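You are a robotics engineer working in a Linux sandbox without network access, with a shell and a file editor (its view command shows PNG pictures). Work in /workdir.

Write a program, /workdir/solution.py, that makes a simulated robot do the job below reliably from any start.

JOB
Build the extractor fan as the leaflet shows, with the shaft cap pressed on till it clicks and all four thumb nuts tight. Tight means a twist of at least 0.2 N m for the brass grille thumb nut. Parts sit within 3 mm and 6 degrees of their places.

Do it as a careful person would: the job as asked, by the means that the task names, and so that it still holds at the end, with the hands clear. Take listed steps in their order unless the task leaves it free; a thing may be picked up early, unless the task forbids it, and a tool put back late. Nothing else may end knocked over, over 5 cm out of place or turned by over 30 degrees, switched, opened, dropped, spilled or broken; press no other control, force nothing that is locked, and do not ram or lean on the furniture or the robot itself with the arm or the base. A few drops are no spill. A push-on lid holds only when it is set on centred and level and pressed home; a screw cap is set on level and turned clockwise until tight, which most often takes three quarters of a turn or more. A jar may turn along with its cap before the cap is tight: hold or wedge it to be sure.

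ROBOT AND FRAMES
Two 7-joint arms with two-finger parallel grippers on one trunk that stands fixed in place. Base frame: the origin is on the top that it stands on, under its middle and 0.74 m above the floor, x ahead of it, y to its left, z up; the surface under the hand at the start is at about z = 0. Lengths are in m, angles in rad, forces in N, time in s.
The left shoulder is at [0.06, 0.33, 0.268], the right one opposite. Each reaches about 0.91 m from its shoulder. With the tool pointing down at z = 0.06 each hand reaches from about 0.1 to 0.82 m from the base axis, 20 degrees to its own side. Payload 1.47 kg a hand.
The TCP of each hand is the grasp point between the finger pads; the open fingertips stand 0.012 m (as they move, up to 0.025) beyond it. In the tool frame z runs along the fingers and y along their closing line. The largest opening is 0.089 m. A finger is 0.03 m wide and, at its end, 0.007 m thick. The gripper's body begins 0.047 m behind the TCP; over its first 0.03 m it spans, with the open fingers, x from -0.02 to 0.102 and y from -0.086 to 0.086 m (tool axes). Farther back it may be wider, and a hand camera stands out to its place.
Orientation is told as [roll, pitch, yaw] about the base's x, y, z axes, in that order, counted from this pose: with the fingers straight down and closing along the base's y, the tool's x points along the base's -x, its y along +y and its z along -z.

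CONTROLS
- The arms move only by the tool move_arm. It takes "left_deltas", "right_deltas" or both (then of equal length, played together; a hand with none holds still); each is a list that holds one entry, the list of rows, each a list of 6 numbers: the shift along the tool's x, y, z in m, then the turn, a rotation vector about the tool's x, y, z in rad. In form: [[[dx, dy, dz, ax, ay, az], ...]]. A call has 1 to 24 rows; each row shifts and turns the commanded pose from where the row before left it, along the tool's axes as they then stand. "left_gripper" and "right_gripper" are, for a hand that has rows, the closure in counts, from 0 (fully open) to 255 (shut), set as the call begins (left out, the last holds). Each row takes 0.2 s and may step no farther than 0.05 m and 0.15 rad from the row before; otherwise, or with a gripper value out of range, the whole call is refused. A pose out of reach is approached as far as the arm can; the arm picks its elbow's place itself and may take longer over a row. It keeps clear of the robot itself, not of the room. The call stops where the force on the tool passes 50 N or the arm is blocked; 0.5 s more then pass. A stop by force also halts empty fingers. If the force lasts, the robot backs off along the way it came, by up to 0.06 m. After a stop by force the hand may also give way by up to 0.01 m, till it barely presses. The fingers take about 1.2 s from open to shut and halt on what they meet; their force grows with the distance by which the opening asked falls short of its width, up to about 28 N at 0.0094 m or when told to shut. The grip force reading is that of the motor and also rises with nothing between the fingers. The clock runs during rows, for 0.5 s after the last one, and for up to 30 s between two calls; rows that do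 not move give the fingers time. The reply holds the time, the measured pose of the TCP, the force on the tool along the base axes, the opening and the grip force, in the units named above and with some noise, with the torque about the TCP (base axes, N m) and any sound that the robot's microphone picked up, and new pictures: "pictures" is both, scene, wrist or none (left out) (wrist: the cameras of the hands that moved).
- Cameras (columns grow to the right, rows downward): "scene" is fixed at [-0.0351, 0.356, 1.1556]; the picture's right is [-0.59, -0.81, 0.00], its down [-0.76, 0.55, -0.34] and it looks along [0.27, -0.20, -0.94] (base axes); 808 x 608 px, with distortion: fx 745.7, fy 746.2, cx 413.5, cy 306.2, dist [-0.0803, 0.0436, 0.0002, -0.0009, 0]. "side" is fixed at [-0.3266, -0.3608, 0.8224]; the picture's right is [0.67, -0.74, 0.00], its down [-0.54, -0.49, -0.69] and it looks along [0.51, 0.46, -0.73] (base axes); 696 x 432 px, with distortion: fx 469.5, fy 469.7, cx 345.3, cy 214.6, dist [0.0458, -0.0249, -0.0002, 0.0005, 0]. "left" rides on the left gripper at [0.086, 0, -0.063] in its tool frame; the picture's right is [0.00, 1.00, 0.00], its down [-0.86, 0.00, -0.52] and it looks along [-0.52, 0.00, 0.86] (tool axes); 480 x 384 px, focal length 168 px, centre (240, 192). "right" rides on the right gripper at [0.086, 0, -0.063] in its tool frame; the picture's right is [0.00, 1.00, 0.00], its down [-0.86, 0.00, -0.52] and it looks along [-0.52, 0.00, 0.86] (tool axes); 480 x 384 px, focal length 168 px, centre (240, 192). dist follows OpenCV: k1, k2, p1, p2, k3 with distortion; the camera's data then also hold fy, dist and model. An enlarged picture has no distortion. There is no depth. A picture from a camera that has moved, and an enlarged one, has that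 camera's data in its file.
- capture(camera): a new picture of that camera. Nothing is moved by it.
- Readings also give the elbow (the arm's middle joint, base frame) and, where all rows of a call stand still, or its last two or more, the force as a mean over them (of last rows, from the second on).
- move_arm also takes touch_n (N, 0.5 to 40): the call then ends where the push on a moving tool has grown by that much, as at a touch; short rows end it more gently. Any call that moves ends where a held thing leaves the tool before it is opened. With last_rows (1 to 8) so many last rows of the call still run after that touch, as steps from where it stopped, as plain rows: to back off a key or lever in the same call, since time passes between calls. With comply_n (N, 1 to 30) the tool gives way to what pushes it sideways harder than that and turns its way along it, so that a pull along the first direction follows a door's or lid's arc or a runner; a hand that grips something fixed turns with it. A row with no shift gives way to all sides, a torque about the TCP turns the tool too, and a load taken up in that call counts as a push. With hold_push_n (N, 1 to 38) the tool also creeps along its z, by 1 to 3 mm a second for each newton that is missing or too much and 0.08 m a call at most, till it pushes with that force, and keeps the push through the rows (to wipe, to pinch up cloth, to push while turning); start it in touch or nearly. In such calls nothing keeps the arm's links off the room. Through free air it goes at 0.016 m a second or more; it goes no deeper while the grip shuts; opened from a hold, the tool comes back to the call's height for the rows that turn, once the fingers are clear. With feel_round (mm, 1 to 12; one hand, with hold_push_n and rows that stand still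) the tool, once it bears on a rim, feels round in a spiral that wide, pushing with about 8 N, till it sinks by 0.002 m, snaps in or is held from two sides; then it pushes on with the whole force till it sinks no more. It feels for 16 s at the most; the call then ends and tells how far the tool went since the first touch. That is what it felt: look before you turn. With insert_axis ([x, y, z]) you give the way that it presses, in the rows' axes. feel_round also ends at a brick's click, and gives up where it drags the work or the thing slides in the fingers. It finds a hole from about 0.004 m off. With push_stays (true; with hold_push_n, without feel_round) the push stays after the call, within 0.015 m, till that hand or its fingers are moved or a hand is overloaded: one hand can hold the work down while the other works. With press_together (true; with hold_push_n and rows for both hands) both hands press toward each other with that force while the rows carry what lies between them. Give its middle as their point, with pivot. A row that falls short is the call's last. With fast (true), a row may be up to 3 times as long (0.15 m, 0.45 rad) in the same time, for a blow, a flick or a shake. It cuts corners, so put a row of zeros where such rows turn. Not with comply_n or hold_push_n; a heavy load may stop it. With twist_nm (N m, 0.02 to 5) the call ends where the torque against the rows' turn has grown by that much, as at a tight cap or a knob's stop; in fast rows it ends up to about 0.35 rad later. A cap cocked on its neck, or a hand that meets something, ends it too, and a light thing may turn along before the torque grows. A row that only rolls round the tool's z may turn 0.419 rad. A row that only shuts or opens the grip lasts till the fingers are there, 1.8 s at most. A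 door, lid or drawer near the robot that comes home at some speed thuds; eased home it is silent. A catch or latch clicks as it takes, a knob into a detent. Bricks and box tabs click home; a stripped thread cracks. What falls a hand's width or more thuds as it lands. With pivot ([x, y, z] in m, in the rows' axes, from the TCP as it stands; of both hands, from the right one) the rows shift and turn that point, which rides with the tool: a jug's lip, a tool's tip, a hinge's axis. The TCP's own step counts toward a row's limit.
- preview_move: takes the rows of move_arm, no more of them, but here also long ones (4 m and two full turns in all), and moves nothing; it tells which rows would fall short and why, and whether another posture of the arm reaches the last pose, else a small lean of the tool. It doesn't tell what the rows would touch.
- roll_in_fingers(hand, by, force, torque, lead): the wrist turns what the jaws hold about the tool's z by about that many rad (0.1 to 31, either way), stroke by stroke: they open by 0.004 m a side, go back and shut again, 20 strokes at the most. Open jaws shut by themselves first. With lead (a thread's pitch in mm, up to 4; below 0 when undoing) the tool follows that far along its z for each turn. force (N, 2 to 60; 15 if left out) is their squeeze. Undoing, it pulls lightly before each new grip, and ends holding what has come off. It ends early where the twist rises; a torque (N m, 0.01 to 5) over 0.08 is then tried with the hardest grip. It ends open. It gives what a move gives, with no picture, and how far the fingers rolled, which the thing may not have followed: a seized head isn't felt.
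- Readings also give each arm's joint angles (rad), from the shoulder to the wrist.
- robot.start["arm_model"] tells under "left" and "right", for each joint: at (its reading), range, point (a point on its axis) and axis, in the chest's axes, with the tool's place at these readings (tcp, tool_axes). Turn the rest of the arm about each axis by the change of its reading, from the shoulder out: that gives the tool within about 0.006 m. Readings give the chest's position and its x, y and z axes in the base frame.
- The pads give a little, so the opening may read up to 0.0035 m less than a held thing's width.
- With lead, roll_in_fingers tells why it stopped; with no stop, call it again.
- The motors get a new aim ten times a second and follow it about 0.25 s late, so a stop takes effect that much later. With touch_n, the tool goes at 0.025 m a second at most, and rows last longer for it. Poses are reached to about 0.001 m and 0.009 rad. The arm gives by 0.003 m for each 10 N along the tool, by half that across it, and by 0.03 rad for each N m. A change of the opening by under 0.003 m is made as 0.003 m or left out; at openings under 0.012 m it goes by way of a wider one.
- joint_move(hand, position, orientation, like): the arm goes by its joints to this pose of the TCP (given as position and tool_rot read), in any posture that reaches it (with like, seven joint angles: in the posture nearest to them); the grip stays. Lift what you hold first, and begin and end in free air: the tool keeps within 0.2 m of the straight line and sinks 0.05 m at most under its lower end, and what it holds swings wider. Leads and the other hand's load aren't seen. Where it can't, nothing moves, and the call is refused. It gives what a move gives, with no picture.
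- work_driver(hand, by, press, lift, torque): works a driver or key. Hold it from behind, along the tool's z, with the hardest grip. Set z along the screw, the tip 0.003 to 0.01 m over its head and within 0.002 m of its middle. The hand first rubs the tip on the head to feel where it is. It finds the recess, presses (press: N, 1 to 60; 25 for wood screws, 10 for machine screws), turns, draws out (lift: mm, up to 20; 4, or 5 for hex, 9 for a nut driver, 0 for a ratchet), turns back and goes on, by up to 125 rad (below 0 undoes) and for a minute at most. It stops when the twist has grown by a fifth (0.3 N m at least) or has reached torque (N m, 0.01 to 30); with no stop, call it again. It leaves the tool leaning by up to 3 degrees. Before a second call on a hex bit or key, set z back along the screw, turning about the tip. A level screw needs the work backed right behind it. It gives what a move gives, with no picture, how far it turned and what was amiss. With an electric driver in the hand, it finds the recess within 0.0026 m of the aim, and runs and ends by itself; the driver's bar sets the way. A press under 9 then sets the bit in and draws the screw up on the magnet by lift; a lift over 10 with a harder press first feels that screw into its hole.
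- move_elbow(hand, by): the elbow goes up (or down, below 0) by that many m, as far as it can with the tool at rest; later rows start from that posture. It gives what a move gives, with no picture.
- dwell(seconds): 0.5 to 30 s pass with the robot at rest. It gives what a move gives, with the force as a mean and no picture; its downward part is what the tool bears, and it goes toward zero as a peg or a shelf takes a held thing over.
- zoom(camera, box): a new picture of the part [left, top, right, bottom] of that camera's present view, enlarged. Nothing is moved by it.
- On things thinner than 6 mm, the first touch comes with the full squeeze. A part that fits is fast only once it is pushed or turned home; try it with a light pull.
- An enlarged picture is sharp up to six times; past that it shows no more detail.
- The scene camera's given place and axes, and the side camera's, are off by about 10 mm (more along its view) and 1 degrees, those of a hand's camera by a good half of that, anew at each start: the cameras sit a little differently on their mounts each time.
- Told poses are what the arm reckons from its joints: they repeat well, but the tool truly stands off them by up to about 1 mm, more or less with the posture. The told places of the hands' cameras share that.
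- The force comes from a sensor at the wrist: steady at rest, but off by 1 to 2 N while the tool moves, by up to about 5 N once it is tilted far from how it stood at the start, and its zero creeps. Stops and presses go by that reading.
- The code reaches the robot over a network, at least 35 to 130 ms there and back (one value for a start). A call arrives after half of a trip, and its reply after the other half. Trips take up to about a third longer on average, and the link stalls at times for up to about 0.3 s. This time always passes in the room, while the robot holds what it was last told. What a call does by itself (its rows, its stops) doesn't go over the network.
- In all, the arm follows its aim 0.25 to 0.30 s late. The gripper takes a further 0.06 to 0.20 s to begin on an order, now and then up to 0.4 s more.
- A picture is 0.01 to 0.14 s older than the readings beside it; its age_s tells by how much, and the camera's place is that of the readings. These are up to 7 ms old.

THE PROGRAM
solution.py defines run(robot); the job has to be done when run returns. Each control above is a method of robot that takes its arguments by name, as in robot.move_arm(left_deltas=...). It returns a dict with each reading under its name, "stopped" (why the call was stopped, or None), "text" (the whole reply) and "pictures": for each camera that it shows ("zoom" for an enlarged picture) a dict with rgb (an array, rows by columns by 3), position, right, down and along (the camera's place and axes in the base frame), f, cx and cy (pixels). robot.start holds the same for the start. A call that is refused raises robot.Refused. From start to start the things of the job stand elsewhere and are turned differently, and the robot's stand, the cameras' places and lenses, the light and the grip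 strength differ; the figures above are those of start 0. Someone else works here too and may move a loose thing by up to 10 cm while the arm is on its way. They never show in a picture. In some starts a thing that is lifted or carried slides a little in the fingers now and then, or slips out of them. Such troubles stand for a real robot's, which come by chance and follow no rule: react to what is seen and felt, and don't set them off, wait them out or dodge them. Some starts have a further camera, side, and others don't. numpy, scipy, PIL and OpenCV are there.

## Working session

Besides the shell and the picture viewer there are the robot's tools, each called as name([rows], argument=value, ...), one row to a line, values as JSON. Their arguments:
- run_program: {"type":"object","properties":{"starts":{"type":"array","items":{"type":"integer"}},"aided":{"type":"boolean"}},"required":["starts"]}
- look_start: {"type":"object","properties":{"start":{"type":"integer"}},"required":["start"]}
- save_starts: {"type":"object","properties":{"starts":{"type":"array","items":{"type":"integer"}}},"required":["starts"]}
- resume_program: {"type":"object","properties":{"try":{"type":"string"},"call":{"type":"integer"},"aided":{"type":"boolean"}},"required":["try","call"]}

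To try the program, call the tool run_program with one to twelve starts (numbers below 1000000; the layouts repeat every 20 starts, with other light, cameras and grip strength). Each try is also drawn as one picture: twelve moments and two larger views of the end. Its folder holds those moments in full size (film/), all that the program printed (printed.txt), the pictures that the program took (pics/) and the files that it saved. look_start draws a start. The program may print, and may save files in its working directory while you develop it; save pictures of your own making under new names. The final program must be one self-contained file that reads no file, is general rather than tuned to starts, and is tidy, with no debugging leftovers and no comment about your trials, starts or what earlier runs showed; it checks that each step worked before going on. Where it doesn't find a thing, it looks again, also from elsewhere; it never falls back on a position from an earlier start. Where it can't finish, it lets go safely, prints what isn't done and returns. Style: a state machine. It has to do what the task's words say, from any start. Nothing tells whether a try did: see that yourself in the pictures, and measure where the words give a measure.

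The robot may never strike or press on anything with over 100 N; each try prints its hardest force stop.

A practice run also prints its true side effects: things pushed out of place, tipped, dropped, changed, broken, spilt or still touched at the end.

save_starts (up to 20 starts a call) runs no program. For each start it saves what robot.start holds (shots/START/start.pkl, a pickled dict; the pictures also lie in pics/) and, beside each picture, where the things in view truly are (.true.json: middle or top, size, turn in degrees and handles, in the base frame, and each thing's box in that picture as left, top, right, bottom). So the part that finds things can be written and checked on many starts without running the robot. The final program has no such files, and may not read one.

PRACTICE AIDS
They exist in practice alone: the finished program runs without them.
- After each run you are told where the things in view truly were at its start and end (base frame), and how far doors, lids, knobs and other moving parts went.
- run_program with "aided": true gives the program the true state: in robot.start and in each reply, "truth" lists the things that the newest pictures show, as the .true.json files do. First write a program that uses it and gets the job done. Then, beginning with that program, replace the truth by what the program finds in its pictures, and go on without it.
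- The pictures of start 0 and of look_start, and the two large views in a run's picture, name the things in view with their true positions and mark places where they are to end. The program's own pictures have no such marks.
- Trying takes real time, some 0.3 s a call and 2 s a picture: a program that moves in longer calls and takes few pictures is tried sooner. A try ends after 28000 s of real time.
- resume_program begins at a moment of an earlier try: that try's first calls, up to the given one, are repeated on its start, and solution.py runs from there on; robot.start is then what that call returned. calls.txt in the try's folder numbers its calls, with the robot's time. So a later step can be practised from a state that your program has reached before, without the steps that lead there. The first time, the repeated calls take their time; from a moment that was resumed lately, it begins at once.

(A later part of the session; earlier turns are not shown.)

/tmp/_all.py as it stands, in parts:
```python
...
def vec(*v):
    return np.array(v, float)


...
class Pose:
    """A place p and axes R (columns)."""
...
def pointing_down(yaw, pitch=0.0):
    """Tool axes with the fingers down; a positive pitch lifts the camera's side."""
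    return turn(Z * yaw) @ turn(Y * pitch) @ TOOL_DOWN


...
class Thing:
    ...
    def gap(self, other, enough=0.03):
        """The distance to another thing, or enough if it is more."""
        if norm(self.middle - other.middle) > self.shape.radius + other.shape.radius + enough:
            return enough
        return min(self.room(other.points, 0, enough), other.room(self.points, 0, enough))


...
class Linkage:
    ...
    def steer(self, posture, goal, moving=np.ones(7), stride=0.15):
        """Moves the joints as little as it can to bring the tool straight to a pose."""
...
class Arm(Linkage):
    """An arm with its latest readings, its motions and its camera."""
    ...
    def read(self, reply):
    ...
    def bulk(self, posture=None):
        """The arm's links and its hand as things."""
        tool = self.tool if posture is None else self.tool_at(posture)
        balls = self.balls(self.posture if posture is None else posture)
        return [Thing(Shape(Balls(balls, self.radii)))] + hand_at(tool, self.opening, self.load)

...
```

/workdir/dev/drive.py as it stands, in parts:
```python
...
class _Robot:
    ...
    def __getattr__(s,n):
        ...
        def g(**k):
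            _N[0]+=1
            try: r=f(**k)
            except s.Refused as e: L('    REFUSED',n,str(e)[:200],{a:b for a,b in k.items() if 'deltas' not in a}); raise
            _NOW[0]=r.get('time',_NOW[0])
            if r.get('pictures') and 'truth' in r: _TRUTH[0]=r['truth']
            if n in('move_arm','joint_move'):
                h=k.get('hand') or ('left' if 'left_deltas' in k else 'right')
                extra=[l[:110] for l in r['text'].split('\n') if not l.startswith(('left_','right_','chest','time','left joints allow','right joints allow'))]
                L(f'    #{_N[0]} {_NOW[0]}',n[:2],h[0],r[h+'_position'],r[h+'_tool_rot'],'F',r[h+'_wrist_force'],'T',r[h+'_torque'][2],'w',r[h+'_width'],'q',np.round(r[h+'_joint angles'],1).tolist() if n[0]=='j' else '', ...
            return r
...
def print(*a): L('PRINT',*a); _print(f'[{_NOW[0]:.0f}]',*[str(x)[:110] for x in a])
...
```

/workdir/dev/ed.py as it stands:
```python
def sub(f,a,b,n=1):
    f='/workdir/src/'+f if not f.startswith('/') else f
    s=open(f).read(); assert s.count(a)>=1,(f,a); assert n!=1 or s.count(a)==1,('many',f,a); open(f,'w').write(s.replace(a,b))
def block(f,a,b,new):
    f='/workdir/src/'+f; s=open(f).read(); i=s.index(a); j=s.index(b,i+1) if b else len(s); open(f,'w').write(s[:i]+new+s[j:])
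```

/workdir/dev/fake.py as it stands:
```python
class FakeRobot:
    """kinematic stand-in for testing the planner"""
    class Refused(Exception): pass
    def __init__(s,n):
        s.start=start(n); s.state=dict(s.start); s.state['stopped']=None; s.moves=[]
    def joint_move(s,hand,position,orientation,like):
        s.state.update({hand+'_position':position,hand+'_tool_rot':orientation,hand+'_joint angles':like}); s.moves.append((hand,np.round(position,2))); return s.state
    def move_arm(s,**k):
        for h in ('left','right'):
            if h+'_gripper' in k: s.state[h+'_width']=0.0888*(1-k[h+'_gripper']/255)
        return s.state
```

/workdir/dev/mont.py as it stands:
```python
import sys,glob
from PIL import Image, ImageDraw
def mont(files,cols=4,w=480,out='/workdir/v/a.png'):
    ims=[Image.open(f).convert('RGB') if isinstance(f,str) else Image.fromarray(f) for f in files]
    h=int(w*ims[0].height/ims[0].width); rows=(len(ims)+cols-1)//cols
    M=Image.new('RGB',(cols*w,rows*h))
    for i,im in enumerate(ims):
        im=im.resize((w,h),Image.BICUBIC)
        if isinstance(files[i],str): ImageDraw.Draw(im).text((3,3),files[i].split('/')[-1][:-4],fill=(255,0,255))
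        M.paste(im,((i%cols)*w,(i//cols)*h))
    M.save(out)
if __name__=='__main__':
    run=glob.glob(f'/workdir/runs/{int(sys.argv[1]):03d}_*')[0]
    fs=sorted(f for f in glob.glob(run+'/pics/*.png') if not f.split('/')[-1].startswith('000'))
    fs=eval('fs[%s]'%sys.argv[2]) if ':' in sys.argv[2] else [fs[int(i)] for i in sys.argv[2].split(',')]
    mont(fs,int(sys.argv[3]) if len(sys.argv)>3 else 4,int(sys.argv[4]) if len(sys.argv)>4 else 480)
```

View /workdir/v/a.png

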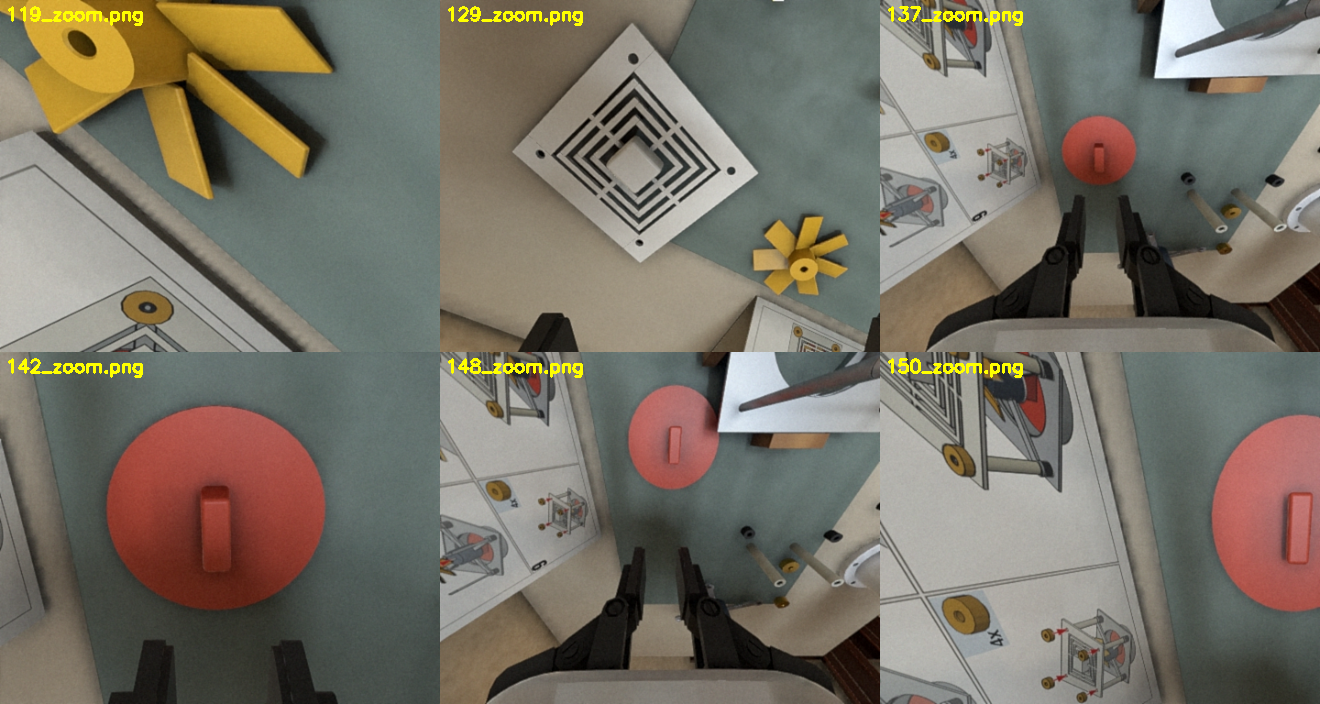

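```bash
cd /workdir && sed -i 's/"'"'"'left joints allow'"'"'"/&/' dev/drive.py && python3 - <<'EOF'
exec(open('/workdir/dev/ed.py').read())
sub('/workdir/dev/drive.py',"'chest','time',","'chest','time','head',")
EOF
cat > dev/lg.sh <<'EOF'
#!/bin/bash
# lg.sh RUN FROM TO : log lines between two real times, compacted
awk -v a=$2 -v b=$3 '$1+0>=a && $1+0<=b' /workdir/runs/$1/log.txt | sed 's/head pan, tilt: \[[^]]*\]//; s/, / /g; s/  */ /g; s/stopped in row \([0-9]*\) ([a-z]* hand): the/STOP\1/; s/ q *$//; s/0\.\([0-9]\)/.\1/g' | cut -c1-${4:-190}
EOF
chmod +x dev/lg.sh; dev/lg.sh 019_start43 305 325; dev/lg.sh 019_start43 1233 1450
```

```text
 305 refit left grommet[ .5157 -.021 .009 ] t.00 y-.00 -> grommet[ .5158 -.0208 .009 ] t.00 y-.00
 305 pick left grommet[ .5158 -.0208 .009 ] t.00 y-.00 pitch .0 pinch [ 0. 0. 21.5] True
 305 == grip grommet t=253.5 call=238
 305 #239 257.1 mo l [.516 -.0213 .1363] [-.005 -.005 -.004] F [-.3 -.1 .2] T -.01 w .0275
 308 #240 26.7 mo l [.5151 -.0201 .061] [.0 .002 -.003] F [-.2 .0 .4] T -.01 w .0275
 308 fit grip grommet[ .5158 -.0208 .0092] t.01 y-.00 s.89 moved [ 0. -0. .2] err[.8 .2 .2] tilt 0/0
 309 #242 262.5 mo l [.5158 -.0205 .0372] [.002 -.007 -.003] F [-.3 .5 .2] T .0 w .0275
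 309 touch left P[ .5157 -.0208 .0367] -> .0006
 311 #243 263.7 mo l [.5156 -.0206 .0373] [.002 -.007 .002] F [-.1 .4 .3] T -.01 w .0147
 312 #244 265.4 mo l [.5146 -.0204 .2084] [.002 -.007 .002] F [-.4 .4 -.4] T -.01 w .0147
 313 fit_held v grommet[ .5149 -.0203 .1803] t.01 y.00 P[ .5146 -.0204 .2084] -> None
 313 in hand False [0. 0. 0.] [0. 0. 0.] err[ -.2 -.4 171.3] tilt 0/0
 313 !! Setback('the grommet does not show between the fingers')
 313 PRINT GRIP: the grommet does not show between the fingers
 313 == recover grommet t=265.4 call=245
 315 fit_held v grommet[ .5149 -.0203 .1803] t.01 y.00 P[ .5146 -.0204 .2084] -> None
 315 in hand False [0. 0. 0.] [0. 0. 0.] err[ -.2 -.4 171.3] tilt 0/0
 316 #247 267.6 mo l [.5161 -.0204 .2168] [.002 -.007 .002] F [.0 .3 .3] T -.01 w .0147
 316 == set_down grommet t=267.6 call=247
 317 #248 269.6 jo l [.4158 .1508 .1579] [.0 -.002 .002] F [.4 .3 .6] T -.01 w .0147 q [.5 -.1 -.0 2.4 -.0 .9 -2.7]
 318 #249 27.9 mo l [.416 .1497 .066] [.002 .002 .002] F [-.1 .3 .5] T -.01 w .0147
 319 #250 272.7 mo l [.416 .1497 .0374] [.002 .0 .002] F [-.3 .4 .3] T .0 w .0147
 319 touch left P[.4159 .1503 .0371] 3 -> .0006
 320 #251 273.9 mo l [.4161 .1497 .0374] [.002 .0 -.007] F [-.2 .2 .8] T .0 w .0275
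 321 #252 275.6 mo l [.4157 .1512 .2162] [.002 .0 -.007] F [-.1 .6 .3] T -.01 w .0275
 321 == find grommet t=275.6 call=252
 322 #253 276.9 jo l [.4158 .1493 .1369] [.002 .0 .002] F [.0 .2 .2] T -.01 w .0275 q [.5 -.1 -.0 2.4 -.0 .8 -2.7]
 322 pick left grommet[.4161 .1498 .0093] t.00 y.00 pitch .0 pinch [ 0. -0. 21.5] True
 322 == approach grommet t=276.9 call=253
 324 == find grommet t=276.9 call=255
 1233 #640 748.7 mo r [.3059 -.3089 .2098] [-.004 .007 -2.356] F [-.2 .2 -.8] T -.01 w .0253
 1233 fit_held v nut[ .3059 -.3087 .181 ] t.01 y-.00 P[ .3059 -.3089 .2098] -> nut[ .3057 -.3088 .1813] t.01 y-.00 s.96
 1233 in hand True [-.2 -.1 -.3] [-.1 -.2 0. ] err[-.2 .1 .3] tilt 0/0
 1233 == fit nut t=748.7 call=641
 1236 #642 751.4 jo r [.354 -.0174 .2097] [.0 .005 -2.358] F [.0 .0 -.7] T .0 w .0253 q [.8 -.1 .0 2.2 .0 1.0 .0]
 1237 fit_held v nut[ .3538 -.0174 .1812] t.00 y-.00 P[ .354 -.0174 .2097] -> nut[ .3541 -.0176 .1813] t.00 y-.00 s.94
 1237 in hand True [ .1 .3 -0. ] [-0. -.1 -0. ] err[.2 .4 .3] tilt 0/0
 1237 fit locate_fan thing[ .3305 -.0392 .0096] t.00 y-.00 s.95 moved [-0. -.2 .6] 
 1239 #645 753.5 mo r [.3882 .0194 .2106] [.0 .004 -2.358] F [-.2 .4 -.6] T .0 w .0253
 1240 fit_held v nut[.3883 .0192 .1822] t.00 y-.00 P[.3882 .0194 .2106] -> nut[.3883 .0194 .1821] t.00 y-.00 s.94
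 1240 in hand True [ .2 -.1 0. ] [-.1 .2 0. ] err[.4 .4 .1] tilt 0/0
 1240 fit locate_fan thing[ .3304 -.039 .0094] t.00 y-.00 s.89 moved [-.1 .1 .4] 
 1241 #647 754.6 mo r [.3885 .0191 .1882] [-.005 .0 -2.358] F [.1 .5 -.2] T .0 w .0253
 1246 #648 756.3 mo r [.3885 .0188 .1729] [-.005 .0 -2.358] F [-.6 .0 1.0] T .01 w .0253 q STOP4 force on the tool changed by as much as was asked; the commanded pose now l
 1246 touch right P[.3885 .0191 .1719] -> .0011
 1247 fit_held v nut[.3884 .0188 .1444] t.00 y-.00 P[.3885 .0188 .1729] -> nut[.3885 .019 .1444] t.01 y-.00 s.95
 1247 in hand True [ .3 -.1 -0. ] [-.1 .3 0. ] err[.6 0. .4] tilt 0/0
 1250 #650 757.7 mo r [.3885 .0187 .1728] [-.003 -.002 -2.358] F [-.3 .2 -.1] T .0 w .0371
 1251 #651 758.7 mo r [.3885 .0188 .2164] [-.003 .0 -2.358] F [.1 .1 -.1] T .0 w .0371
 1251 == check nut t=758.7 call=651
 1251 fit see_on_fan nut[.3882 .0187 .1438] t.00 y-.00 s.91 moved [-.4 -.1 5.4] err[ .3 -.3 -.2] tilt 0/0
 1251 fit see_on_fan nut[.3883 .0188 .144 ] t.00 y-.00 s.91 moved [-.3 0. -.4] err[ .4 -.2 0. ] tilt 0/0
 1251 fit locate_fan thing[ .3303 -.039 .0089] t.00 y-.00 s.84 moved [-.1 .1 -.1] 
 1251 see_on_fan right (nut[.3886 .0188 .1384] t.00 y-.00 nut[.3886 .0188 .1444] t.00 y-.00) -> nut[.3883 .0188 .144 ] t.00 y-.00
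 1251 == screw nut t=758.7 call=653
 1253 #654 76.6 mo r [.3886 .0189 .216] [-.003 .0 -2.358] F [.4 .1 -.3] T .0 w .0346
 1253 #655 761.7 jo r [.3887 .0189 .216] [-.003 .0 -2.618] F [.1 .5 .1] T .0 w .0346 q [.8 .0 .0 2.0 .0 1.1 .3]
 1255 #656 764.4 mo r [.389 .0187 .1676] [.003 -.003 -2.614] F [-.3 .1 -.1] T .01 w .0346
 1255 touch right P[.3883 .0188 .1678] -> .0007
 1257 #657 766.9 mo r [.3883 .019 .1678] [.002 .0 .384] F [-.2 .3 .5] T -.01 w .0346
 1257 roll right -3.0000 .0340 [.3883 .0188 .1678] -> -2.9980
 1287 #658 772.6 mo r [.3877 .0192 .167] [.0 .001 1.163] F [-1.1 -.2 2.2] T .03 w .0237
 1287 roll right 5.5000 .0000 [.3883 .0188 .1669] .4100 -> 5.5042
 1293 #659 776.5 mo r [.3875 .0192 .1675] [-.002 -.002 .185] F [.0 .2 .2] T .0 w .0336
 1293 roll right -5.3000 .0340 [.3883 .0188 .1678] -> -5.3052
 1318 #660 781.5 mo r [.3888 .0189 .1669] [-.003 .004 1.215] F [-2.2 .8 .5] T -.01 w .024
 1318 roll right 5.2500 .0000 [.3883 .0188 .1667] .4100 -> 5.2532
 1324 #661 785.4 mo r [.3895 .0186 .1678] [-.005 .002 .037] F [.2 .1 -.3] T .01 w .0336
 1324 roll right -5.1000 .0340 [.3883 .0188 .1678] -> -5.1052
 1348 #662 79.5 mo r [.389 .0191 .1669] [.0 .0 1.312] F [2.9 1.7 .0] T .02 w .0256
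 1348 roll right 5.0000 .0000 [.3883 .0188 .167 ] .4100 -> 5.0082
 1354 #663 794.7 mo r [.387 .0183 .1677] [-.002 -.002 .536] F [-.2 .5 -.2] T .01 w .0346
 1354 roll right -5.5000 .0340 [.3883 .0188 .1678] -> -5.5072
 1376 #664 799.6 mo r [.3882 .0176 .1665] [.001 .005 1.312] F [-2.1 -3.2 1.7] T .04 w .0256
 1376 roll right 5.5000 .0000 [.3883 .0188 .1668] .4100 -> 5.5072
 1383 #665 803.8 mo r [.3885 .0198 .1683] [-.002 .002 .333] F [-.5 .1 .3] T .0 w .0346
 1383 roll right -5.3000 .0340 [.3883 .0188 .1678] -> -5.3042
 1413 #666 809.7 mo r [.3888 .0199 .1673] [.0 .002 1.36] F [-1.0 2.8 1.9] T .02 w .0237
 1413 roll right 5.2500 .0000 [.3883 .0188 .1675] .4100 -> 5.2562
 1419 #667 813.4 mo r [.3882 .0177 .167] [-.005 -.005 -.065] F [-.2 .6 -.1] T .0 w .0339
 1419 roll right -4.8500 .0340 [.3883 .0188 .1678] -> -4.8582
 1446 #668 818.6 mo r [.3886 .0184 .166] [-.002 .005 1.208] F [-.1 -2.1 3.6] T .03 w .0237
 1446 roll right 5.0000 .0000 [.3883 .0188 .1662] .4100 -> 5.0102
```

```bash
cd /workdir && sed -i 's/s\/0\\.\\(\[0-9\]\\)\/.\\1\/g/s\/\\b0\\.\\([0-9]\\)\/.\\1\/g/' dev/lg.sh && cat dev/lg.sh | tail -1 && grep -A9 "== grip grommet" runs/019_start43/log.txt | grep -A3 "touch " | grep -v "^--\|touch" | sed 's/head pan.*//' | cut -c1-150; grep "roll right [0-9]\|twist\|PRINT\|== " runs/019_start43/log.txt | awk '$1>1440 && $1<3970' | awk '{if($2=="roll") printf "%s>%s ",substr($4,1,4),substr($NF,1,4); else if ($2=="twist") printf "t%s ",$NF; else print}' | sed 's/\([0-9]\)00 /\1 /g'; dev/lg.sh 019_start43 1446 1620 150 | grep -v roll
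```

```text
awk -v a=$2 -v b=$3 '$1+0>=a && $1+0<=b' /workdir/runs/$1/log.txt | sed 's/head pan, tilt: \[[^]]*\]//; s/, / /g; s/  */ /g; s/stopped in row \([0-9]*\) ([a-z]* hand): the/STOP\1/; s/ q *$//; s/\b0\.\([0-9]\)/.\1/g' | cut -c1-${4:-190}
  238     #193 197.9 mo l [0.3485, -0.1645, 0.0358] [-0.002, -0.007, -1.564] F [-0.3, 0.0, 0.2] T 0.0 w 0.0154 q 
  241     #194 199.5 mo l [0.3482, -0.1642, 0.2078] [-0.002, -0.007, -1.564] F [-0.1, 0.1, -0.1] T -0.01 w 0.0154 q 
  241   fit_held v grommet[ 0.3482 -0.1648  0.181 ] t0.01 y0.01 P[ 0.3482 -0.1642  0.2078] -> grommet[ 0.3486 -0.1653  0.1816] t0.01 y0.01 s0.85
  268     #216 226.9 mo l [0.1371, 0.1293, 0.0276] [-0.009, -0.007, -1.573] F [-0.1, 0.2, 0.2] T 0.0 w 0.0157 q 
  270     #217 228.5 mo l [0.1361, 0.1288, 0.2089] [-0.007, -0.01, -1.571] F [-0.1, 0.3, 0.1] T -0.01 w 0.0157 q 
  270   fit_held v grommet[0.1359 0.1284 0.1814] t0.01 y-0.00 P[0.1361 0.1288 0.2089] -> grommet[0.136  0.1284 0.1811] t0.01 y-0.00 s0.84
  311     #243 263.7 mo l [0.5156, -0.0206, 0.0373] [0.002, -0.007, 0.002] F [-0.1, 0.4, 0.3] T -0.01 w 0.0147 q 
  312     #244 265.4 mo l [0.5146, -0.0204, 0.2084] [0.002, -0.007, 0.002] F [-0.4, 0.4, -0.4] T -0.01 w 0.0147 q 
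  313   fit_held v grommet[ 0.5149 -0.0203  0.1803] t0.01 y0.00 P[ 0.5146 -0.0204  0.2084] -> None
  381     #278 319.2 mo l [0.2133, -0.2108, 0.0377] [-0.003, -0.01, -0.267] F [0.0, -0.4, 0.7] T 0.0 w 0.0157 q 
  384     #279 320.9 mo l [0.2128, -0.2112, 0.2092] [-0.001, -0.009, -0.267] F [-0.3, 0.2, 0.0] T -0.01 w 0.0157 q 
  384   fit_held v grommet[ 0.213  -0.2113  0.1807] t0.01 y-0.00 P[ 0.2128 -0.2112  0.2092] -> grommet[ 0.2138 -0.2118  0.1812] t0.00 y-0.00 s0.87
  419     #306 350.2 mo l [0.5154, -0.0203, 0.0365] [0.002, -0.007, -0.005] F [-0.3, 0.6, 0.7] T 0.0 w 0.0147 q 
  421     #307 351.8 mo l [0.5153, -0.0199, 0.2087] [0.002, -0.005, -0.005] F [-0.2, -0.1, -0.1] T -0.01 w 0.0147 q 
  422   fit_held v grommet[ 0.5154 -0.0198  0.1814] t0.01 y-0.00 P[ 0.5153 -0.0199  0.2087] -> None
  495     #344 407.8 mo l [0.5106, -0.0184, 0.0364] [-0.002, 0.004, -0.524] F [-0.1, 0.0, 0.4] T -0.01 w 0.0157 q 
  497     #345 409.4 mo l [0.5109, -0.0174, 0.2085] [-0.007, 0.002, -0.524] F [0.3, 0.0, -0.1] T -0.02 w 0.0157 q 
  497   fit_held v grommet[ 0.5159 -0.0205  0.1813] t0.01 y0.00 P[ 0.5109 -0.0174  0.2085] -> grommet[ 0.5175 -0.0212  0.1817] t0.04 y-0.00 s0.86
5.00>5.01 2.16>2.16 3.30>3.29 3.30>0.45 t0.04 t0.12 t0.11 t0.10 t0.14 t0.16 t0.15 t0.18 t0.19 t0.23 t0.16 t0.18 t0.11 3.30>0.00 t0.33 t0.12 t0.16 t0.28 t0.13 t0.11 t0.25 t0.27 t0.21 3.30>0.02 t0.09 t0.05 t0.03 t-0.01 t-0.19 3.30>0.01 t0.07 t-0.01 t-0.04 0>0.00 3.30>0.16 t0.29 t0.19 t0.20 t0.26 t0.26 t0.20 t0.18 3.30>0.02 t0.11 t0.06 t-0.01 3.30>0.25 t0.35 t0.22 t0.14 t0.33 t0.19 t0.20 t0.28 t0.11 t0.10 t0.18 3.30>0.11 t0.32 t0.17 t0.19 t0.36 t0.14 t0.18 t0.22 3.30>0.00 t0.14 t0.08 t0.09 t0.11 t0.03 3.30>0.27 t0.39 t0.21 t0.18 t0.36 t0.12 t0.11 t0.25 3.30>0.16 t0.30 t0.30 t0.23 t0.27 t0.24 t0.13 t0.23 t0.18 3.30>0.01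 t0.11 t0.12 t0.00 3.30>0.01 t0.06 t0.00 t-0.10 3.30>0.20 t0.36 t0.29 t0.17 t0.25 3.30>0.00 t0.25 t0.16 t0.16 t0.13 3.30>0.00 t0.11 t0.07 t-0.07 3.30>0.27 t0.30 t0.22 t0.18 t0.29 t0.21 t0.18 t0.23 t0.19 3.30>0.00 t0.34 t0.17 t0.27 t0.33 t0.27 t0.11 t0.23 0>0.00 3.30>0.00 t0.25 t0.18 t0.09 0>0.00 3.30>0.02 t-0.03 t-0.01 t-0.03 t-0.13 3.30>0.01 t0.24 t0.35 t0.26 t0.15 t0.28 t0.21 t0.12 t0.22 3.30>0.00 t0.16 t0.18 t0.15 t0.01 3.30>0.02 t0.11 t0.06 t0.00 3.30>0.00 t0.30 t0.14 t0.24 t0.26 t0.20 t0.09 3.30>0.00 t0.05 t0.04 t-0.04 t-0.10 3.30>0.26 t0.34 t0.20 t0.21 t0.25 t0.22 3.30>0.01 t0.33 t0.20 t0.16 t0.37 t0.29 t0.20 t0.25 3.30>0.00 t0.25 t0.18 t0.24 t0.12 0>0.00 3.30>0.03 t0.09 t-0.04 3.30>-0.0 t0.27 t0.15 t0.25 t0.19 t0.26 t0.23 t0.09 3.30>0.02 t0.11 t0.01 3.30>0.02 t0.08 t0.00 t-0.03 3.30>0.01 t0.21 t0.17 t0.20 t0.15 t0.10 3.30>0.01 t0.22 t0.20 t0.16 t0.05 3.30>0.02 t0.07 t-0.02 t-0.02 t-0.08 3.30>0.05 t0.34 t0.23 t0.25 t0.30 t0.20 t0.27 t0.31 t0.23 t0.23 t0.29 t0.29 t0.17 t0.24 3.30>0.00 t0.17 t0.09 t0.12 t0.05 3.30>0.03 t0.08 t-0.02 t-0.04  3304 PRINT SCREW: the nut does not get tight
 3304 == recover nut t=1214.2 call=953
 3305 == check nut t=1215.4 call=954
 3306 == screw nut t=1215.4 call=956
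3.30>0.04 t0.38 t0.31 t0.18 t0.36 t0.17 t0.30 t0.34 t0.21 t0.17 t0.29 t0.21 t0.18 t0.23 3.30>0.01 t0.15 t0.10 t0.04 3.30>0.01 t0.14 t0.01 3.30>-0.0 t0.40 t0.28 t0.16 t0.29 t0.18 t0.13 3.30>-0.0 t0.26 t0.23 t0.24 t0.18 t0.04 3.30>0.02 t0.09 t0.09 t0.02 t-0.06 3.30>0.09 t0.36 t0.30 t0.25 t0.35 t0.25 t0.28 t0.22 3.30>0.00 t0.30 t0.32 t0.27 t0.21 t0.23 t0.15 3.30>0.01 t0.17 t0.10 t0.05 3.30>-0.0 t0.28 t0.30 t0.22 t0.16 t0.27 t0.22 t0.18 3.30>0.00 t0.26 t0.23 t0.26 t0.17 t0.19 t0.07 3.30>0.02 t0.13 t-0.02 3.30>-0.0 t0.34 t0.30 t0.21 t0.22 3.30>0.00 t0.28 t0.25 t0.19 t0.22 t0.23 t0.16 3.30>0.01 t0.14 t0.07 t0.05 t-0.02 3.30>0.16 t0.33 t0.30 t0.26  3957 == check nut t=1374.2 call=1074
 3958 == next_part nut t=1374.2 call=1076
 3958 == find nut t=1374.2 call=1076
 3961 PRINT FIND: it found no way there; nothing moved
 3961 == recover nut t=1377.1 call=1078
 3962 == find nut t=1378.9 call=1079
 3968 == approach nut t=1388.0 call=1081
 1446 #668 818.6 mo r [.3886 .0184 .166] [-.002 .005 1.208] F [-.1 -2.1 3.6] T .03 w .0237
 1454 #669 823.3 mo r [.3881 .0191 .1665] [-.003 .002 .436] F [.2 -.1 -.2] T .01 w .0339
 1467 #670 825.8 mo r [.3889 .0193 .1662] [.0 -.005 -1.728] F [.1 .5 -.1] T .04 w .0237
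 1497 #671 831.2 mo r [.3887 .0188 .1656] [.002 .005 1.257] F [.1 .2 .3] T .03 w .0237
 1505 #672 835.6 mo r [.3882 .0189 .1682] [-.004 .002 .276] F [-.1 .4 -.3] T .02 w .0339
 1514 #673 838.0 mo r [.3884 .0191 .1681] [-.003 -.004 -.176] F [.0 .6 -.2] T -.01 w .025 q STOP5 torque grew by the amount asked; the commanded pose 
 1520 #674 839.3 mo r [.3884 .0191 .1681] [-.004 -.003 -.241] F [.0 .1 .1] T .04 w .025
 1520 twist right .0700 -> .0400
 1526 #675 840.5 mo r [.3885 .0191 .168] [-.005 -.004 -.311] F [.2 .5 .1] T .12 w .025
 1526 twist right .0700 -> .1200
 1532 #676 841.8 mo r [.3885 .0192 .168] [-.005 -.004 -.377] F [-.1 .4 .1] T .11 w .025
 1532 twist right .0700 -> .1100
 1538 #677 843.0 mo r [.3885 .0192 .168] [-.005 -.004 -.447] F [.2 .1 .1] T .1 w .025
 1538 twist right .0700 -> .1000
 1544 #678 844.2 mo r [.3885 .0192 .168] [-.005 -.003 -.518] F [.4 .6 -.4] T .14 w .025
 1544 twist right .0700 -> .1400
 1549 #679 845.4 mo r [.3885 .0192 .168] [-.005 -.005 -.588] F [.3 .0 -.1] T .16 w .025
 1549 twist right .0700 -> .1600
 1556 #680 846.7 mo r [.3884 .0192 .168] [-.002 -.01 -.654] F [.0 .4 .0] T .15 w .025
 1556 twist right .0700 -> .1500
 1562 #681 847.9 mo r [.3884 .0193 .168] [-.002 -.01 -.728] F [-.2 .0 -.4] T .18 w .025
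 1562 twist right .0700 -> .1800
 1568 #682 849.1 mo r [.3884 .0193 .168] [-.002 -.01 -.794] F [.5 .5 .1] T .19 w .0253
 1568 twist right .0700 -> .1900
 1575 #683 850.4 mo r [.3883 .0194 .1679] [.0 -.009 -.864] F [-.2 .2 -.1] T .23 w .0253
 1575 twist right .0700 -> .2300
 1582 #684 851.6 mo r [.3884 .0193 .1679] [.0 -.008 -.934] F [.5 .2 -.3] T .16 w .0253
 1582 twist right .0700 -> .1600
 1589 #685 852.8 mo r [.3884 .0194 .1679] [.0 -.009 -1.009] F [-.6 -.1 .1] T .18 w .0256
 1589 twist right .0700 -> .1800
 1596 #686 854.1 mo r [.3886 .0196 .168] [.0 -.009 -1.082] F [-.5 -.9 .8] T .11 w .0256
 1596 twist right .0700 -> .1100
 1601 #687 855.9 mo r [.3879 .0185 .1677] [-.007 -.002 .019] F [-.5 .1 -.5] T .01 w .0346
 1607 #688 858.1 mo r [.3881 .0189 .1678] [-.005 -.004 .017] F [.3 .6 -.3] T .1 w .024 q STOP3 torque grew by the amount asked; the commanded pose is 
 1616 #689 859.3 mo r [.3881 .0189 .1678] [-.005 -.004 -.04] F [.5 -.3 .2] T .33 w .024
 1616 twist right .0700 -> .3300
```

```bash
cd /workdir && grep -B2 -A0 "REFUSED" runs/019_start43/log.txt | sed 's/head pan.*//' | cut -c1-330 | sed -n '1,3p;5,11p'; dev/lg.sh 019_start43 3961 3970; dev/lg.sh 019_start43 6530 6556
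```

```text
 3958 == find nut t=1374.2 call=1076
 3960     #1077 1377.1 mo r [0.3893, 0.0187, 0.2164] [-0.003, -0.005, 0.284] F [0.2, 0.5, -0.3] T 0.0 w 0.0371 q 
 3961     REFUSED joint_move it found no way there; nothing moved {'hand': 'left', 'position': [0.38396863606338305, 0.05706924383372075, 0.47747827944161025], 'orientation': [0.054975650141550925, -0.07326245351999883, -1.3456818563496418], 'like': [0.7000000000000006, -0.15, 0.0, 1.5, 0.0, 1.7000000000000002, 2.498]}
 6552     #1447 1930.9 jo l [0.4583, 0.185, 0.4776] [0.077, -0.052, -1.373] F [-0.4, 0.5, 0.4] T -0.02 w 0.0339 q [0.3, -0.1, 0.1, 1.5, 0.0, 1.7, 2.1]
 6556     #1448 1935.3 jo r [0.2722, -0.0276, 0.259] [0.007, -0.007, -2.574] F [0.4, -0.3, -0.2] T 0.01 w 0.0371 q [0.9, -0.4, 0.0, 2.3, 0.0, 1.2, 0.4]
 6557     REFUSED joint_move it found no way there; nothing moved {'hand': 'right', 'position': [0.17573505509259826, 0.311381574617196, 0.12888205535509764], 'orientation': [0.0, 0.0, 3.141592653589793], 'like': [1.3923844644083934, 0.7228493846251517, 0.0, 1.292767773690184, -7.486317535931875e-05, 1.1258539139182109, 1.392397
--
 6558 == find nut t=1936.5 call=1450
 6563     #1451 1940.3 mo r [0.2723, -0.0277, 0.2591] [0.005, -0.007, -2.574] F [0.4, -0.1, -0.1] T 0.01 w 0.0371 q 
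 6563     REFUSED joint_move it found no way there; nothing moved {'hand': 'right', 'position': [0.17573505509259826, 0.311381574617196, 0.12888205535509764], 'orientation': [0.0, 0.0, 3.141592653589793], 'like': [1.3923844644083934, 0.7228493846251517, 0.0, 1.292767773690184, -7.486317535931875e-05, 1.1258539139182109, 1.392397
 3961 REFUSED joint_move it found no way there; nothing moved {'hand': 'left' 'position': [.38396863606338305 .05706924383372075 .47747827944161025] 'orientation': [.054975650141550925 -.073
 3961 !! Refused('it found no way there; nothing moved')
 3961 PRINT FIND: it found no way there; nothing moved
 3961 == recover nut t=1377.1 call=1078
 3962 #1079 1378.9 mo l [.458 .4754 .477] [.055 -.075 -.293] F [-.3 .5 .5] T -.01 w .0643
 3962 == find nut t=1378.9 call=1079
 3964 #1080 1381.2 mo l [.458 .4755 .4769] [.055 -.075 -.293] F [-.2 .5 .5] T -.01 w .0371
 3968 #1081 1388.0 jo l [.2465 .3112 .1363] [-.002 .147 -.258] F [-.7 .5 .8] T .01 w .0371 q [.9 -1.1 -.7 2.9 -.6 1.4 -2.7]
 3968 pick left nut[.229 .3162 .009 ] t0.00 y-.00 pitch .15 pinch [ 0. 0. 19.9] True
 3968 == approach nut t=1388.0 call=1081
 3969 refit left nut[.229 .3162 .009 ] t0.00 y-.00 -> nut[.2293 .315 .009 ] t0.00 y0.00
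 3970 pick left nut[.2293 .315 .009 ] t0.00 y0.00 pitch .15 pinch [ 0. 0. 19.9] True
 3970 == grip nut t=1388.0 call=1083
 6534 #1442 1920.5 mo l [.2712 -.096 .1689] [.002 -.004 -2.138] F [1.0 -.1 .4] T .2 w .024
 6534 twist left 0 -> .2000
 6539 #1443 1921.7 mo l [.2712 -.096 .1688] [.002 -.004 -2.147] F [-.6 .2 .3] T -.02 w .0339
 6540 #1444 1922.9 mo l [.2707 -.0958 .2164] [.002 -.004 -2.145] F [-.4 .0 .3] T -.02 w .0339
 6540 == check nut t=1922.9 call=1444
 6540 fit see_on_fan nut[ .2712 -.0959 .1375] t0.01 y-.01 s0.89 moved [-.1 -.5 -1.1] err[ .3 0. -.5] tilt 0/0
 6541 fit locate_fan thing[ .3314 -.0397 .0095] t0.00 y-.03 s0.89 moved [ .2 -.2 .5] 
 6541 see_on_fan left (nut[ .2713 -.0955 .1386] t0.00 y-.01) -> nut[ .2712 -.0959 .1375] t0.01 y-.01
 6541 == next_part nut t=1922.9 call=1446
 6541 == find nut t=1922.9 call=1446
 6552 #1447 1930.9 jo l [.4583 .185 .4776] [.077 -.052 -1.373] F [-.4 .5 .4] T -.02 w .0339 q [.3 -.1 .1 1.5 .0 1.7 2.1]
 6556 #1448 1935.3 jo r [.2722 -.0276 .259] [.007 -.007 -2.574] F [.4 -.3 -.2] T .01 w .0371 q [.9 -.4 .0 2.3 .0 1.2 .4]
```

```bash
cd /workdir && dev/lg.sh 019_start43 575 990 150 | grep -v "fit_held\|in hand\|locate_fan" | awk '{ if ($3+0>0 && $4=="mo") {print $1,$2,$6,$7,$8,$12,$13,$14,$15,$19,$20,$21,$22,$23} else print}' | cut -c1-130 | paste - - | cut -c1-230
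```

```text
575 #400 [.4595 -.1901 .2219] F [.5 .2 -.4] .0253    	 575 == fit impeller t=473.1 call=401
 578 #402 475.8 jo l [.4573 .4763 .4783] [.056 -.073 -.293] F [.1 .5 .3] T .0 w .0563 q [-.3 -.2 -.0 1.5 .0 1.7 2.5]	 581 #403 478.1 jo r [.2849 -.0592 .2209] [.009 .002 -2.733] F [.1 .3 -.2] T .0 w .025 q [.9 -.4 .0 2.4 .0 1.1 .5
584 #406 [.3293 -.0407 .2216] F [.4 -.1 -.3] .025    	585 #407 [.3317 -.0392 .1765] F [-.2 .1 -.6] .025    
587 #409 [.3308 -.04 .169] F [.0 .2 .0] .025    	591 #410 [.331 -.0397 .1584] F [.4 .6 -1.3] .025 q STOP4 force on
 591 touch right P[ .3308 -.04 .1529] -> .0055	600 #411 [.331 -.0397 .1584] F [.0 .0 -1.7] .025    
608 #412 [.3312 -.0396 .1584] F [-1.2 -1.4 3.3] .025    	615 #413 [.3319 -.039 .1576] F [-1.1 -2.9 6.8] .024    
622 #414 [.332 -.039 .1572] F [-2.4 -2.7 9.5] .024    	628 #415 [.332 -.0391 .1568] F [-1.4 -2.8 10.5] .024    
635 #416 [.332 -.0391 .1567] F [-1.6 -3.0 11.2] .024    	642 #417 [.332 -.0391 .156] F [-1.5 -1.1 12.0] .024    
649 #418 [.332 -.0391 .156] F [-1.8 -1.2 13.1] .024    	657 #419 [.332 -.0392 .1556] F [-2.0 -1.8 13.6] .024    
664 #420 [.3319 -.0392 .1554] F [-.4 -1.7 13.7] .024    	671 #421 [.3318 -.0392 .1548] F [-.7 -2.1 14.7] .024    
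677 #422 [.3318 -.0393 .1548] F [-.2 .4 -3.1] .024    	 677 push right .1529 17 -> .1548
684 #424 [.3321 -.039 .1558] F [-.2 .6 .0] .0384    	685 #425 [.3314 -.0397 .2155] F [.2 .4 -.2] .0384    
 685 == check impeller t=503.6 call=425	 685 fit see_on_fan impeller[ .3322 -.0392 .088 ] t0.01 y0.93 s0.38 moved [1.3 .2 .8] err[ 1.3 .6 -25.9] tilt 0/2
 685 fit see_on_fan impeller[ .3305 -.0403 .0938] t0.01 y0.95 s0.39 moved [-.4 -.7 .6] err[ -.4 -.3 -20.1] tilt 1/2	 686 fit see_on_fan impeller[ .3313 -.0392 .102 ] t0.01 y0.90 s0.41 moved [.5 .4 2.7] err[ .5 .8 -11.9] tilt 0/2
 686 fit see_on_fan impeller[ .3306 -.0393 .1139] t0.03 y0.93 s0.88 moved [.2 .3 8.6] err[ .1 .7 -0. ] tilt 2/2	 686 fit see_on_fan impeller[ .3307 -.0392 .1141] t0.03 y0.93 s0.88 moved [.2 .3 2.8] err[.2 .8 .2] tilt 2/2
 686 see_on_fan right [<<run_path>.Thing object at 0x7f3865639fd0> <<run_path>.Th -> impeller[ .3307 -.0392 .1141] t0.03 y0.93	 686 == press impeller t=503.6 call=427
687 #428 [.3316 -.0395 .2164] F [-.2 .2 -.4] .0112    	 688 #429 506.9 jo r [.3303 -.0396 .2165] [.003 .002 -2.618] F [.2 .2 -.4] T -.01 w .0112 q [.8 -.2 .0 2.3 -.0 1.1 .3]
689 #430 [.3313 -.0388 .178] F [.1 .1 -.4] .0112    	692 #431 [.3306 -.0389 .1649] F [-.2 -.3 1.2] .0112 q STOP4 force on
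 692 touch right P[ .3307 -.0392 .1361] 3 -> .0288	697 #432 [.3307 -.0388 .1649] F [-.2 .1 .4] .0112    
703 #433 [.3309 -.0386 .1648] F [-1.7 -1.4 6.1] .0112    	710 #434 [.3317 -.0383 .1652] F [-1.8 -1.8 11.2] .0112    
717 #435 [.3321 -.038 .1651] F [-3.2 -3.6 16.5] .0112    	723 #436 [.3326 -.0376 .1648] F [-2.6 -4.6 21.0] .0115    
730 #437 [.3328 -.0376 .1634] F [-3.1 -4.3 23.5] .0115    	737 #438 [.3318 -.0383 .1599] F [-4.7 -3.8 22.8] .0115    
744 #439 [.3306 -.0391 .1561] F [-4.4 -2.7 20.5] .0115    	751 #440 [.3304 -.0391 .152] F [-4.9 -2.3 20.2] .0115    
757 #441 [.3302 -.0389 .1498] F [-2.8 -1.8 19.5] .0115    	764 #442 [.3302 -.0392 .1469] F [-2.5 -1.7 20.1] .0112    
771 #443 [.3303 -.039 .1439] F [-2.5 -2.2 20.3] .0112    	777 #444 [.3301 -.0392 .1411] F [-.9 -.2 19.7] .0112    
784 #445 [.3301 -.0392 .1381] F [-1.0 -1.9 20.5] .0112    	791 #446 [.3302 -.0392 .1381] F [-3.0 -2.5 25.9] .0112    
798 #447 [.3304 -.039 .138] F [-4.7 -4.3 31.8] .0115    	806 #448 [.3304 -.039 .138] F [-4.4 -4.0 35.1] .0122    
818 #449 [.3313 -.0398 .1373] F [-3.1 -7.5 37.2] .0154    	826 #450 [.331 -.0396 .1378] F [-2.2 -4.9 38.0] .0083    
834 #451 [.3311 -.0399 .1378] F [-2.4 -4.2 39.4] .0083    	842 #452 [.3312 -.0399 .1378] F [-3.3 -4.6 41.4] .0083    
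849 #453 [.3317 -.0405 .1382] F [-.3 -.4 1.0] .0112 q STOP3 held thing	 849 push right .1341 41 -> .1378
852 #454 [.3309 -.0408 .2153] F [.5 .0 .0] .0112    	853 #455 [.3311 -.0406 .2155] F [.1 .4 -.4] .04    
 853 == check impeller t=539.2 call=455	 854 fit see_on_fan impeller[ .3313 -.0387 .0872] t0.01 y0.94 s0.89 moved [1.2 1. .3] err[.5 1.1 .3] tilt 0/0
 855 see_on_fan right (impeller[ .3301 -.0397 .087 ] t0.00 y0.93) -> impeller[ .3313 -.0387 .0872] t0.01 y0.94	 855 == next_part impeller t=539.2 call=457
 855 == find cap t=539.2 call=457	856 #458 [.3311 -.0406 .2155] F [.1 .3 -.3] .0301    
 858 #459 543.8 jo r [.2767 -.4626 .1295] [-.002 .0 -2.62] F [.3 .3 -.3] T .0 w .0301 q [-.5 -.7 -.0 2.9 -.0 .9 -1.1]	 858 pick right cap[ .2772 -.4623 0. ] t0.00 y0.00 pitch .0 pinch [ 0. 0. 22.] True
 858 == approach cap t=543.8 call=459	 860 refit right cap[ .2772 -.4623 0. ] t0.00 y0.00 -> cap[ .2787 -.462 0. ] t0.00 y0.00
 860 pick right cap[ .2787 -.462 0. ] t0.00 y0.00 pitch .0 pinch [ 0. 0. 22.] True	 860 == grip cap t=543.8 call=462
861 #463 [.2796 -.4612 .1289] F [.3 .3 -.3] .0301    	863 #464 [.2776 -.462 .0533] F [.3 .2 .3] .0301    
 863 fit grip cap[ .2782 -.4621 0. ] t0.01 y0.00 s0.92 moved [-.6 -.1 0. ] err[ .1 -.1 -.5] tilt 1/0	864 #466 [.2791 -.4632 .0296] F [.5 .3 .3] .0301    
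 865 touch right P[ .2778 -.4622 .029 ] -> .0018	866 #467 [.2789 -.463 .0294] F [.5 .5 .4] .0176    
869 #468 [.2782 -.4623 .2101] F [.1 -.3 .0] .0176    	 869 == fit cap t=554.9 call=469
 874 #470 557.8 jo r [.2889 -.0624 .21] [.003 -.019 -2.62] F [.3 .2 -.5] T .01 w .0176 q [.8 -.4 .0 2.4 .0 1.1 .3]	876 #473 [.333 -.0397 .2104] F [.4 .0 .0] .0176    
878 #474 [.3323 -.0381 .1645] F [-.2 -.2 .1] .0176    	880 #476 [.3324 -.0377 .1583] F [.2 .3 .1] .0176    
883 #477 [.3327 -.0381 .1483] F [.0 .5 .3] .0176 q STOP3 force on	 883 touch right P[ .3324 -.0377 .1433] -> .0050
885 #478 [.3328 -.038 .1486] F [.0 .3 .2] .0176    	890 #479 [.3328 -.0378 .148] F [-2.3 -2.1 6.0] .0176    
898 #480 [.333 -.0379 .1473] F [-2.7 -3.0 8.4] .0176    	906 #481 [.3323 -.0382 .144] F [-1.7 -1.8 6.8] .0176    
912 #482 [.3324 -.038 .1436] F [-3.3 -3.2 10.9] .0176    	918 #483 [.3323 -.0381 .1435] F [-2.5 -2.5 12.0] .0176    
926 #484 [.3321 -.0381 .1431] F [-2.9 -2.7 13.2] .0176    	932 #485 [.3321 -.0382 .1433] F [.0 .1 1.5] .0176    
 932 push right .1433 17 -> .1431	936 #487 [.332 -.0383 .1432] F [.2 .6 .0] .0294    
937 #488 [.3318 -.038 .2163] F [-.1 -.1 -.3] .0294    	 937 == check cap t=575.3 call=488
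 937 fit see_on_fan cap[ .3316 -.0388 .1151] t0.01 y0.00 s0.90 moved [.1 0. .7] err[.6 .2 .6] tilt 0/0	 938 see_on_fan right (cap[ .3315 -.0389 .1144] t0.00 y0.00) -> cap[ .3316 -.0388 .1151] t0.01 y0.00
 938 == press cap t=575.3 call=490	939 #491 [.3327 -.0384 .2162] F [.2 .1 .0] .0    
 940 #492 578.2 jo r [.3316 -.0389 .2159] [.0 -.002 -2.62] F [.3 .4 -.1] T -.01 w .0 q [.8 -.2 .0 2.3 .0 1.1 .3]	941 #493 [.3321 -.0392 .1661] F [-.5 .3 .1] .0    
944 #494 [.3312 -.0389 .1543] F [.3 .4 .4] .0 q STOP3 force on	 944 touch right P[ .3316 -.0388 .1512] 3 -> .0032
949 #495 [.3312 -.0389 .1543] F [.2 .4 .2] .0    	954 #496 [.3318 -.0382 .1539] F [-.8 -1.2 5.3] .0    
960 #497 [.3319 -.0381 .1538] F [-1.9 -2.1 10.9] .0    	966 #498 [.332 -.0379 .1536] F [-4.2 -4.4 17.2] .0    
971 #499 [.332 -.0379 .1535] F [-3.7 -3.6 20.3] .0    	977 #500 [.3325 -.038 .1526] F [-3.9 -5.5 24.6] .0 q heard: snap 
982 #501 [.333 -.038 .1529] F [-1.5 .0 2.9] .0    	 982 push right .1492 41 -> .1526
985 #502 [.3322 -.0384 .2151] F [-.2 .1 -.3] .0    	986 #503 [.3324 -.0382 .2152] F [-.3 .0 .0] .04    
 986 == check cap t=592.0 call=503	 986 fit see_on_fan cap[ .3315 -.0388 .114 ] t0.01 y0.00 s0.91 moved [-.3 -.3 .1] err[.5 .1 .5] tilt 1/0
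 987 see_on_fan right (cap[ .3318 -.0385 .1139] t0.00 y0.00) -> cap[ .3315 -.0388 .114 ] t0.01 y0.00	 987 == next_part cap t=592.0 call=505
 987 == find sleeve t=592.0 call=505	988 #506 [.3324 -.0382 .2151] F [-.3 -.2 -.1] .025    
 990 #507 596.4 jo r [.3096 -.2697 .1806] [.003 .004 -2.615] F [-.1 .3 -.1] T -.02 w .025 q [.2 -.7 .0 2.8 -.0 1.1 -.3]	 990 pick right sleeve[ .3095 -.2699 .009 ] t0.00 y0.00 pitch .0 pinch [ 0. 0. 13.9] True
 990 == approach sleeve t=596.4 call=507	
```

```bash
cd /workdir && cat > /tmp/t.py <<'EOF'
exec(open('/workdir/dev/lib.py').read()); exec(open('/workdir/dev/fake.py').read())
r=FakeRobot(3); Lf,R=Arm(r,'left'),Arm(r,'right')
def gaps(A,a,b,B,q):
    out=[]
    for s in np.linspace(0,1,11):
        p=a+s*(b-a); out.append([min(x.gap(y,0.2) for x in A.bulk(p) for y in ys) for ys in (B.bulk(q),[B.stand])])
    print((np.array(out).T*1000).round())
Lf.opening=R.opening=0.037
qr=R.steer(vec(.8,0,0,2,0,1.1,-2.5),Pose((0.3893,0.0187,0.2164),pointing_down(0.284))); print(qr)
gaps(Lf,vec(-.3,-.2,0,1.5,0,1.7,2.5),vec(0.7,-0.15,0,1.5,0,1.7,2.498),R,qr)
gaps(R,vec(.9,-.4,0,2.3,0,1.2,.4),vec(1.392,0.7228,0,1.2928,0,1.1259,1.392),Lf,vec(.35,-.15,0,1.5,0,1.7,2.1))
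EOF
OMP_NUM_THREADS=1 python3 /tmp/t.py; dev/lg.sh 019_start43 6557 6600 | grep -v "^ [0-9]* !!\|PRINT\|==" | cut -c1-150 | head -8
```

```text
[ 0.8073  0.0447  0.0071  2.0232 -0.0004  1.0736 -2.6109]
[[200. 200. 200. 200. 183. 143. 103.  64.  28.   4. -16.]
 [200. 200. 200. 200. 200. 200. 200. 200. 200. 200. 200.]]
[[164. 133. 106.  88.  81.  87.  94.  99.  78.  52.  29.]
 [200. 200. 200. 200. 200. 177. 148. 114.  79.  45.  16.]]
 6557 REFUSED joint_move it found no way there; nothing moved {'hand': 'right' 'position': [.17573505509259826 .311381574617196 .12888205535509764] 'o
 6558 #1450 1936.5 mo r [.2723 -.0277 .2591] [.005 -.007 -2.574] F [.6 -.3 -.1] T .01 w .0451
 6563 #1451 1940.3 mo r [.2723 -.0277 .2591] [.005 -.007 -2.574] F [.4 -.1 -.1] T .01 w .0371
 6563 REFUSED joint_move it found no way there; nothing moved {'hand': 'right' 'position': [.17573505509259826 .311381574617196 .12888205535509764] 'o
 6564 #1453 1941.5 mo r [.2724 -.0277 .2591] [.005 -.007 -2.574] F [.3 -.2 -.2] T .01 w .0451
 6570 #1454 1945.3 mo r [.2723 -.0277 .259] [.005 -.007 -2.574] F [.6 -.3 -.2] T .0 w .0371
 6570 REFUSED joint_move it found no way there; nothing moved {'hand': 'right' 'position': [.17573505509259826 .311381574617196 .12888205535509764] 'o
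 6571 #1456 1946.6 mo r [.2723 -.0277 .259] [.005 -.007 -2.574] F [.4 -.3 -.1] T .01 w .0451
```

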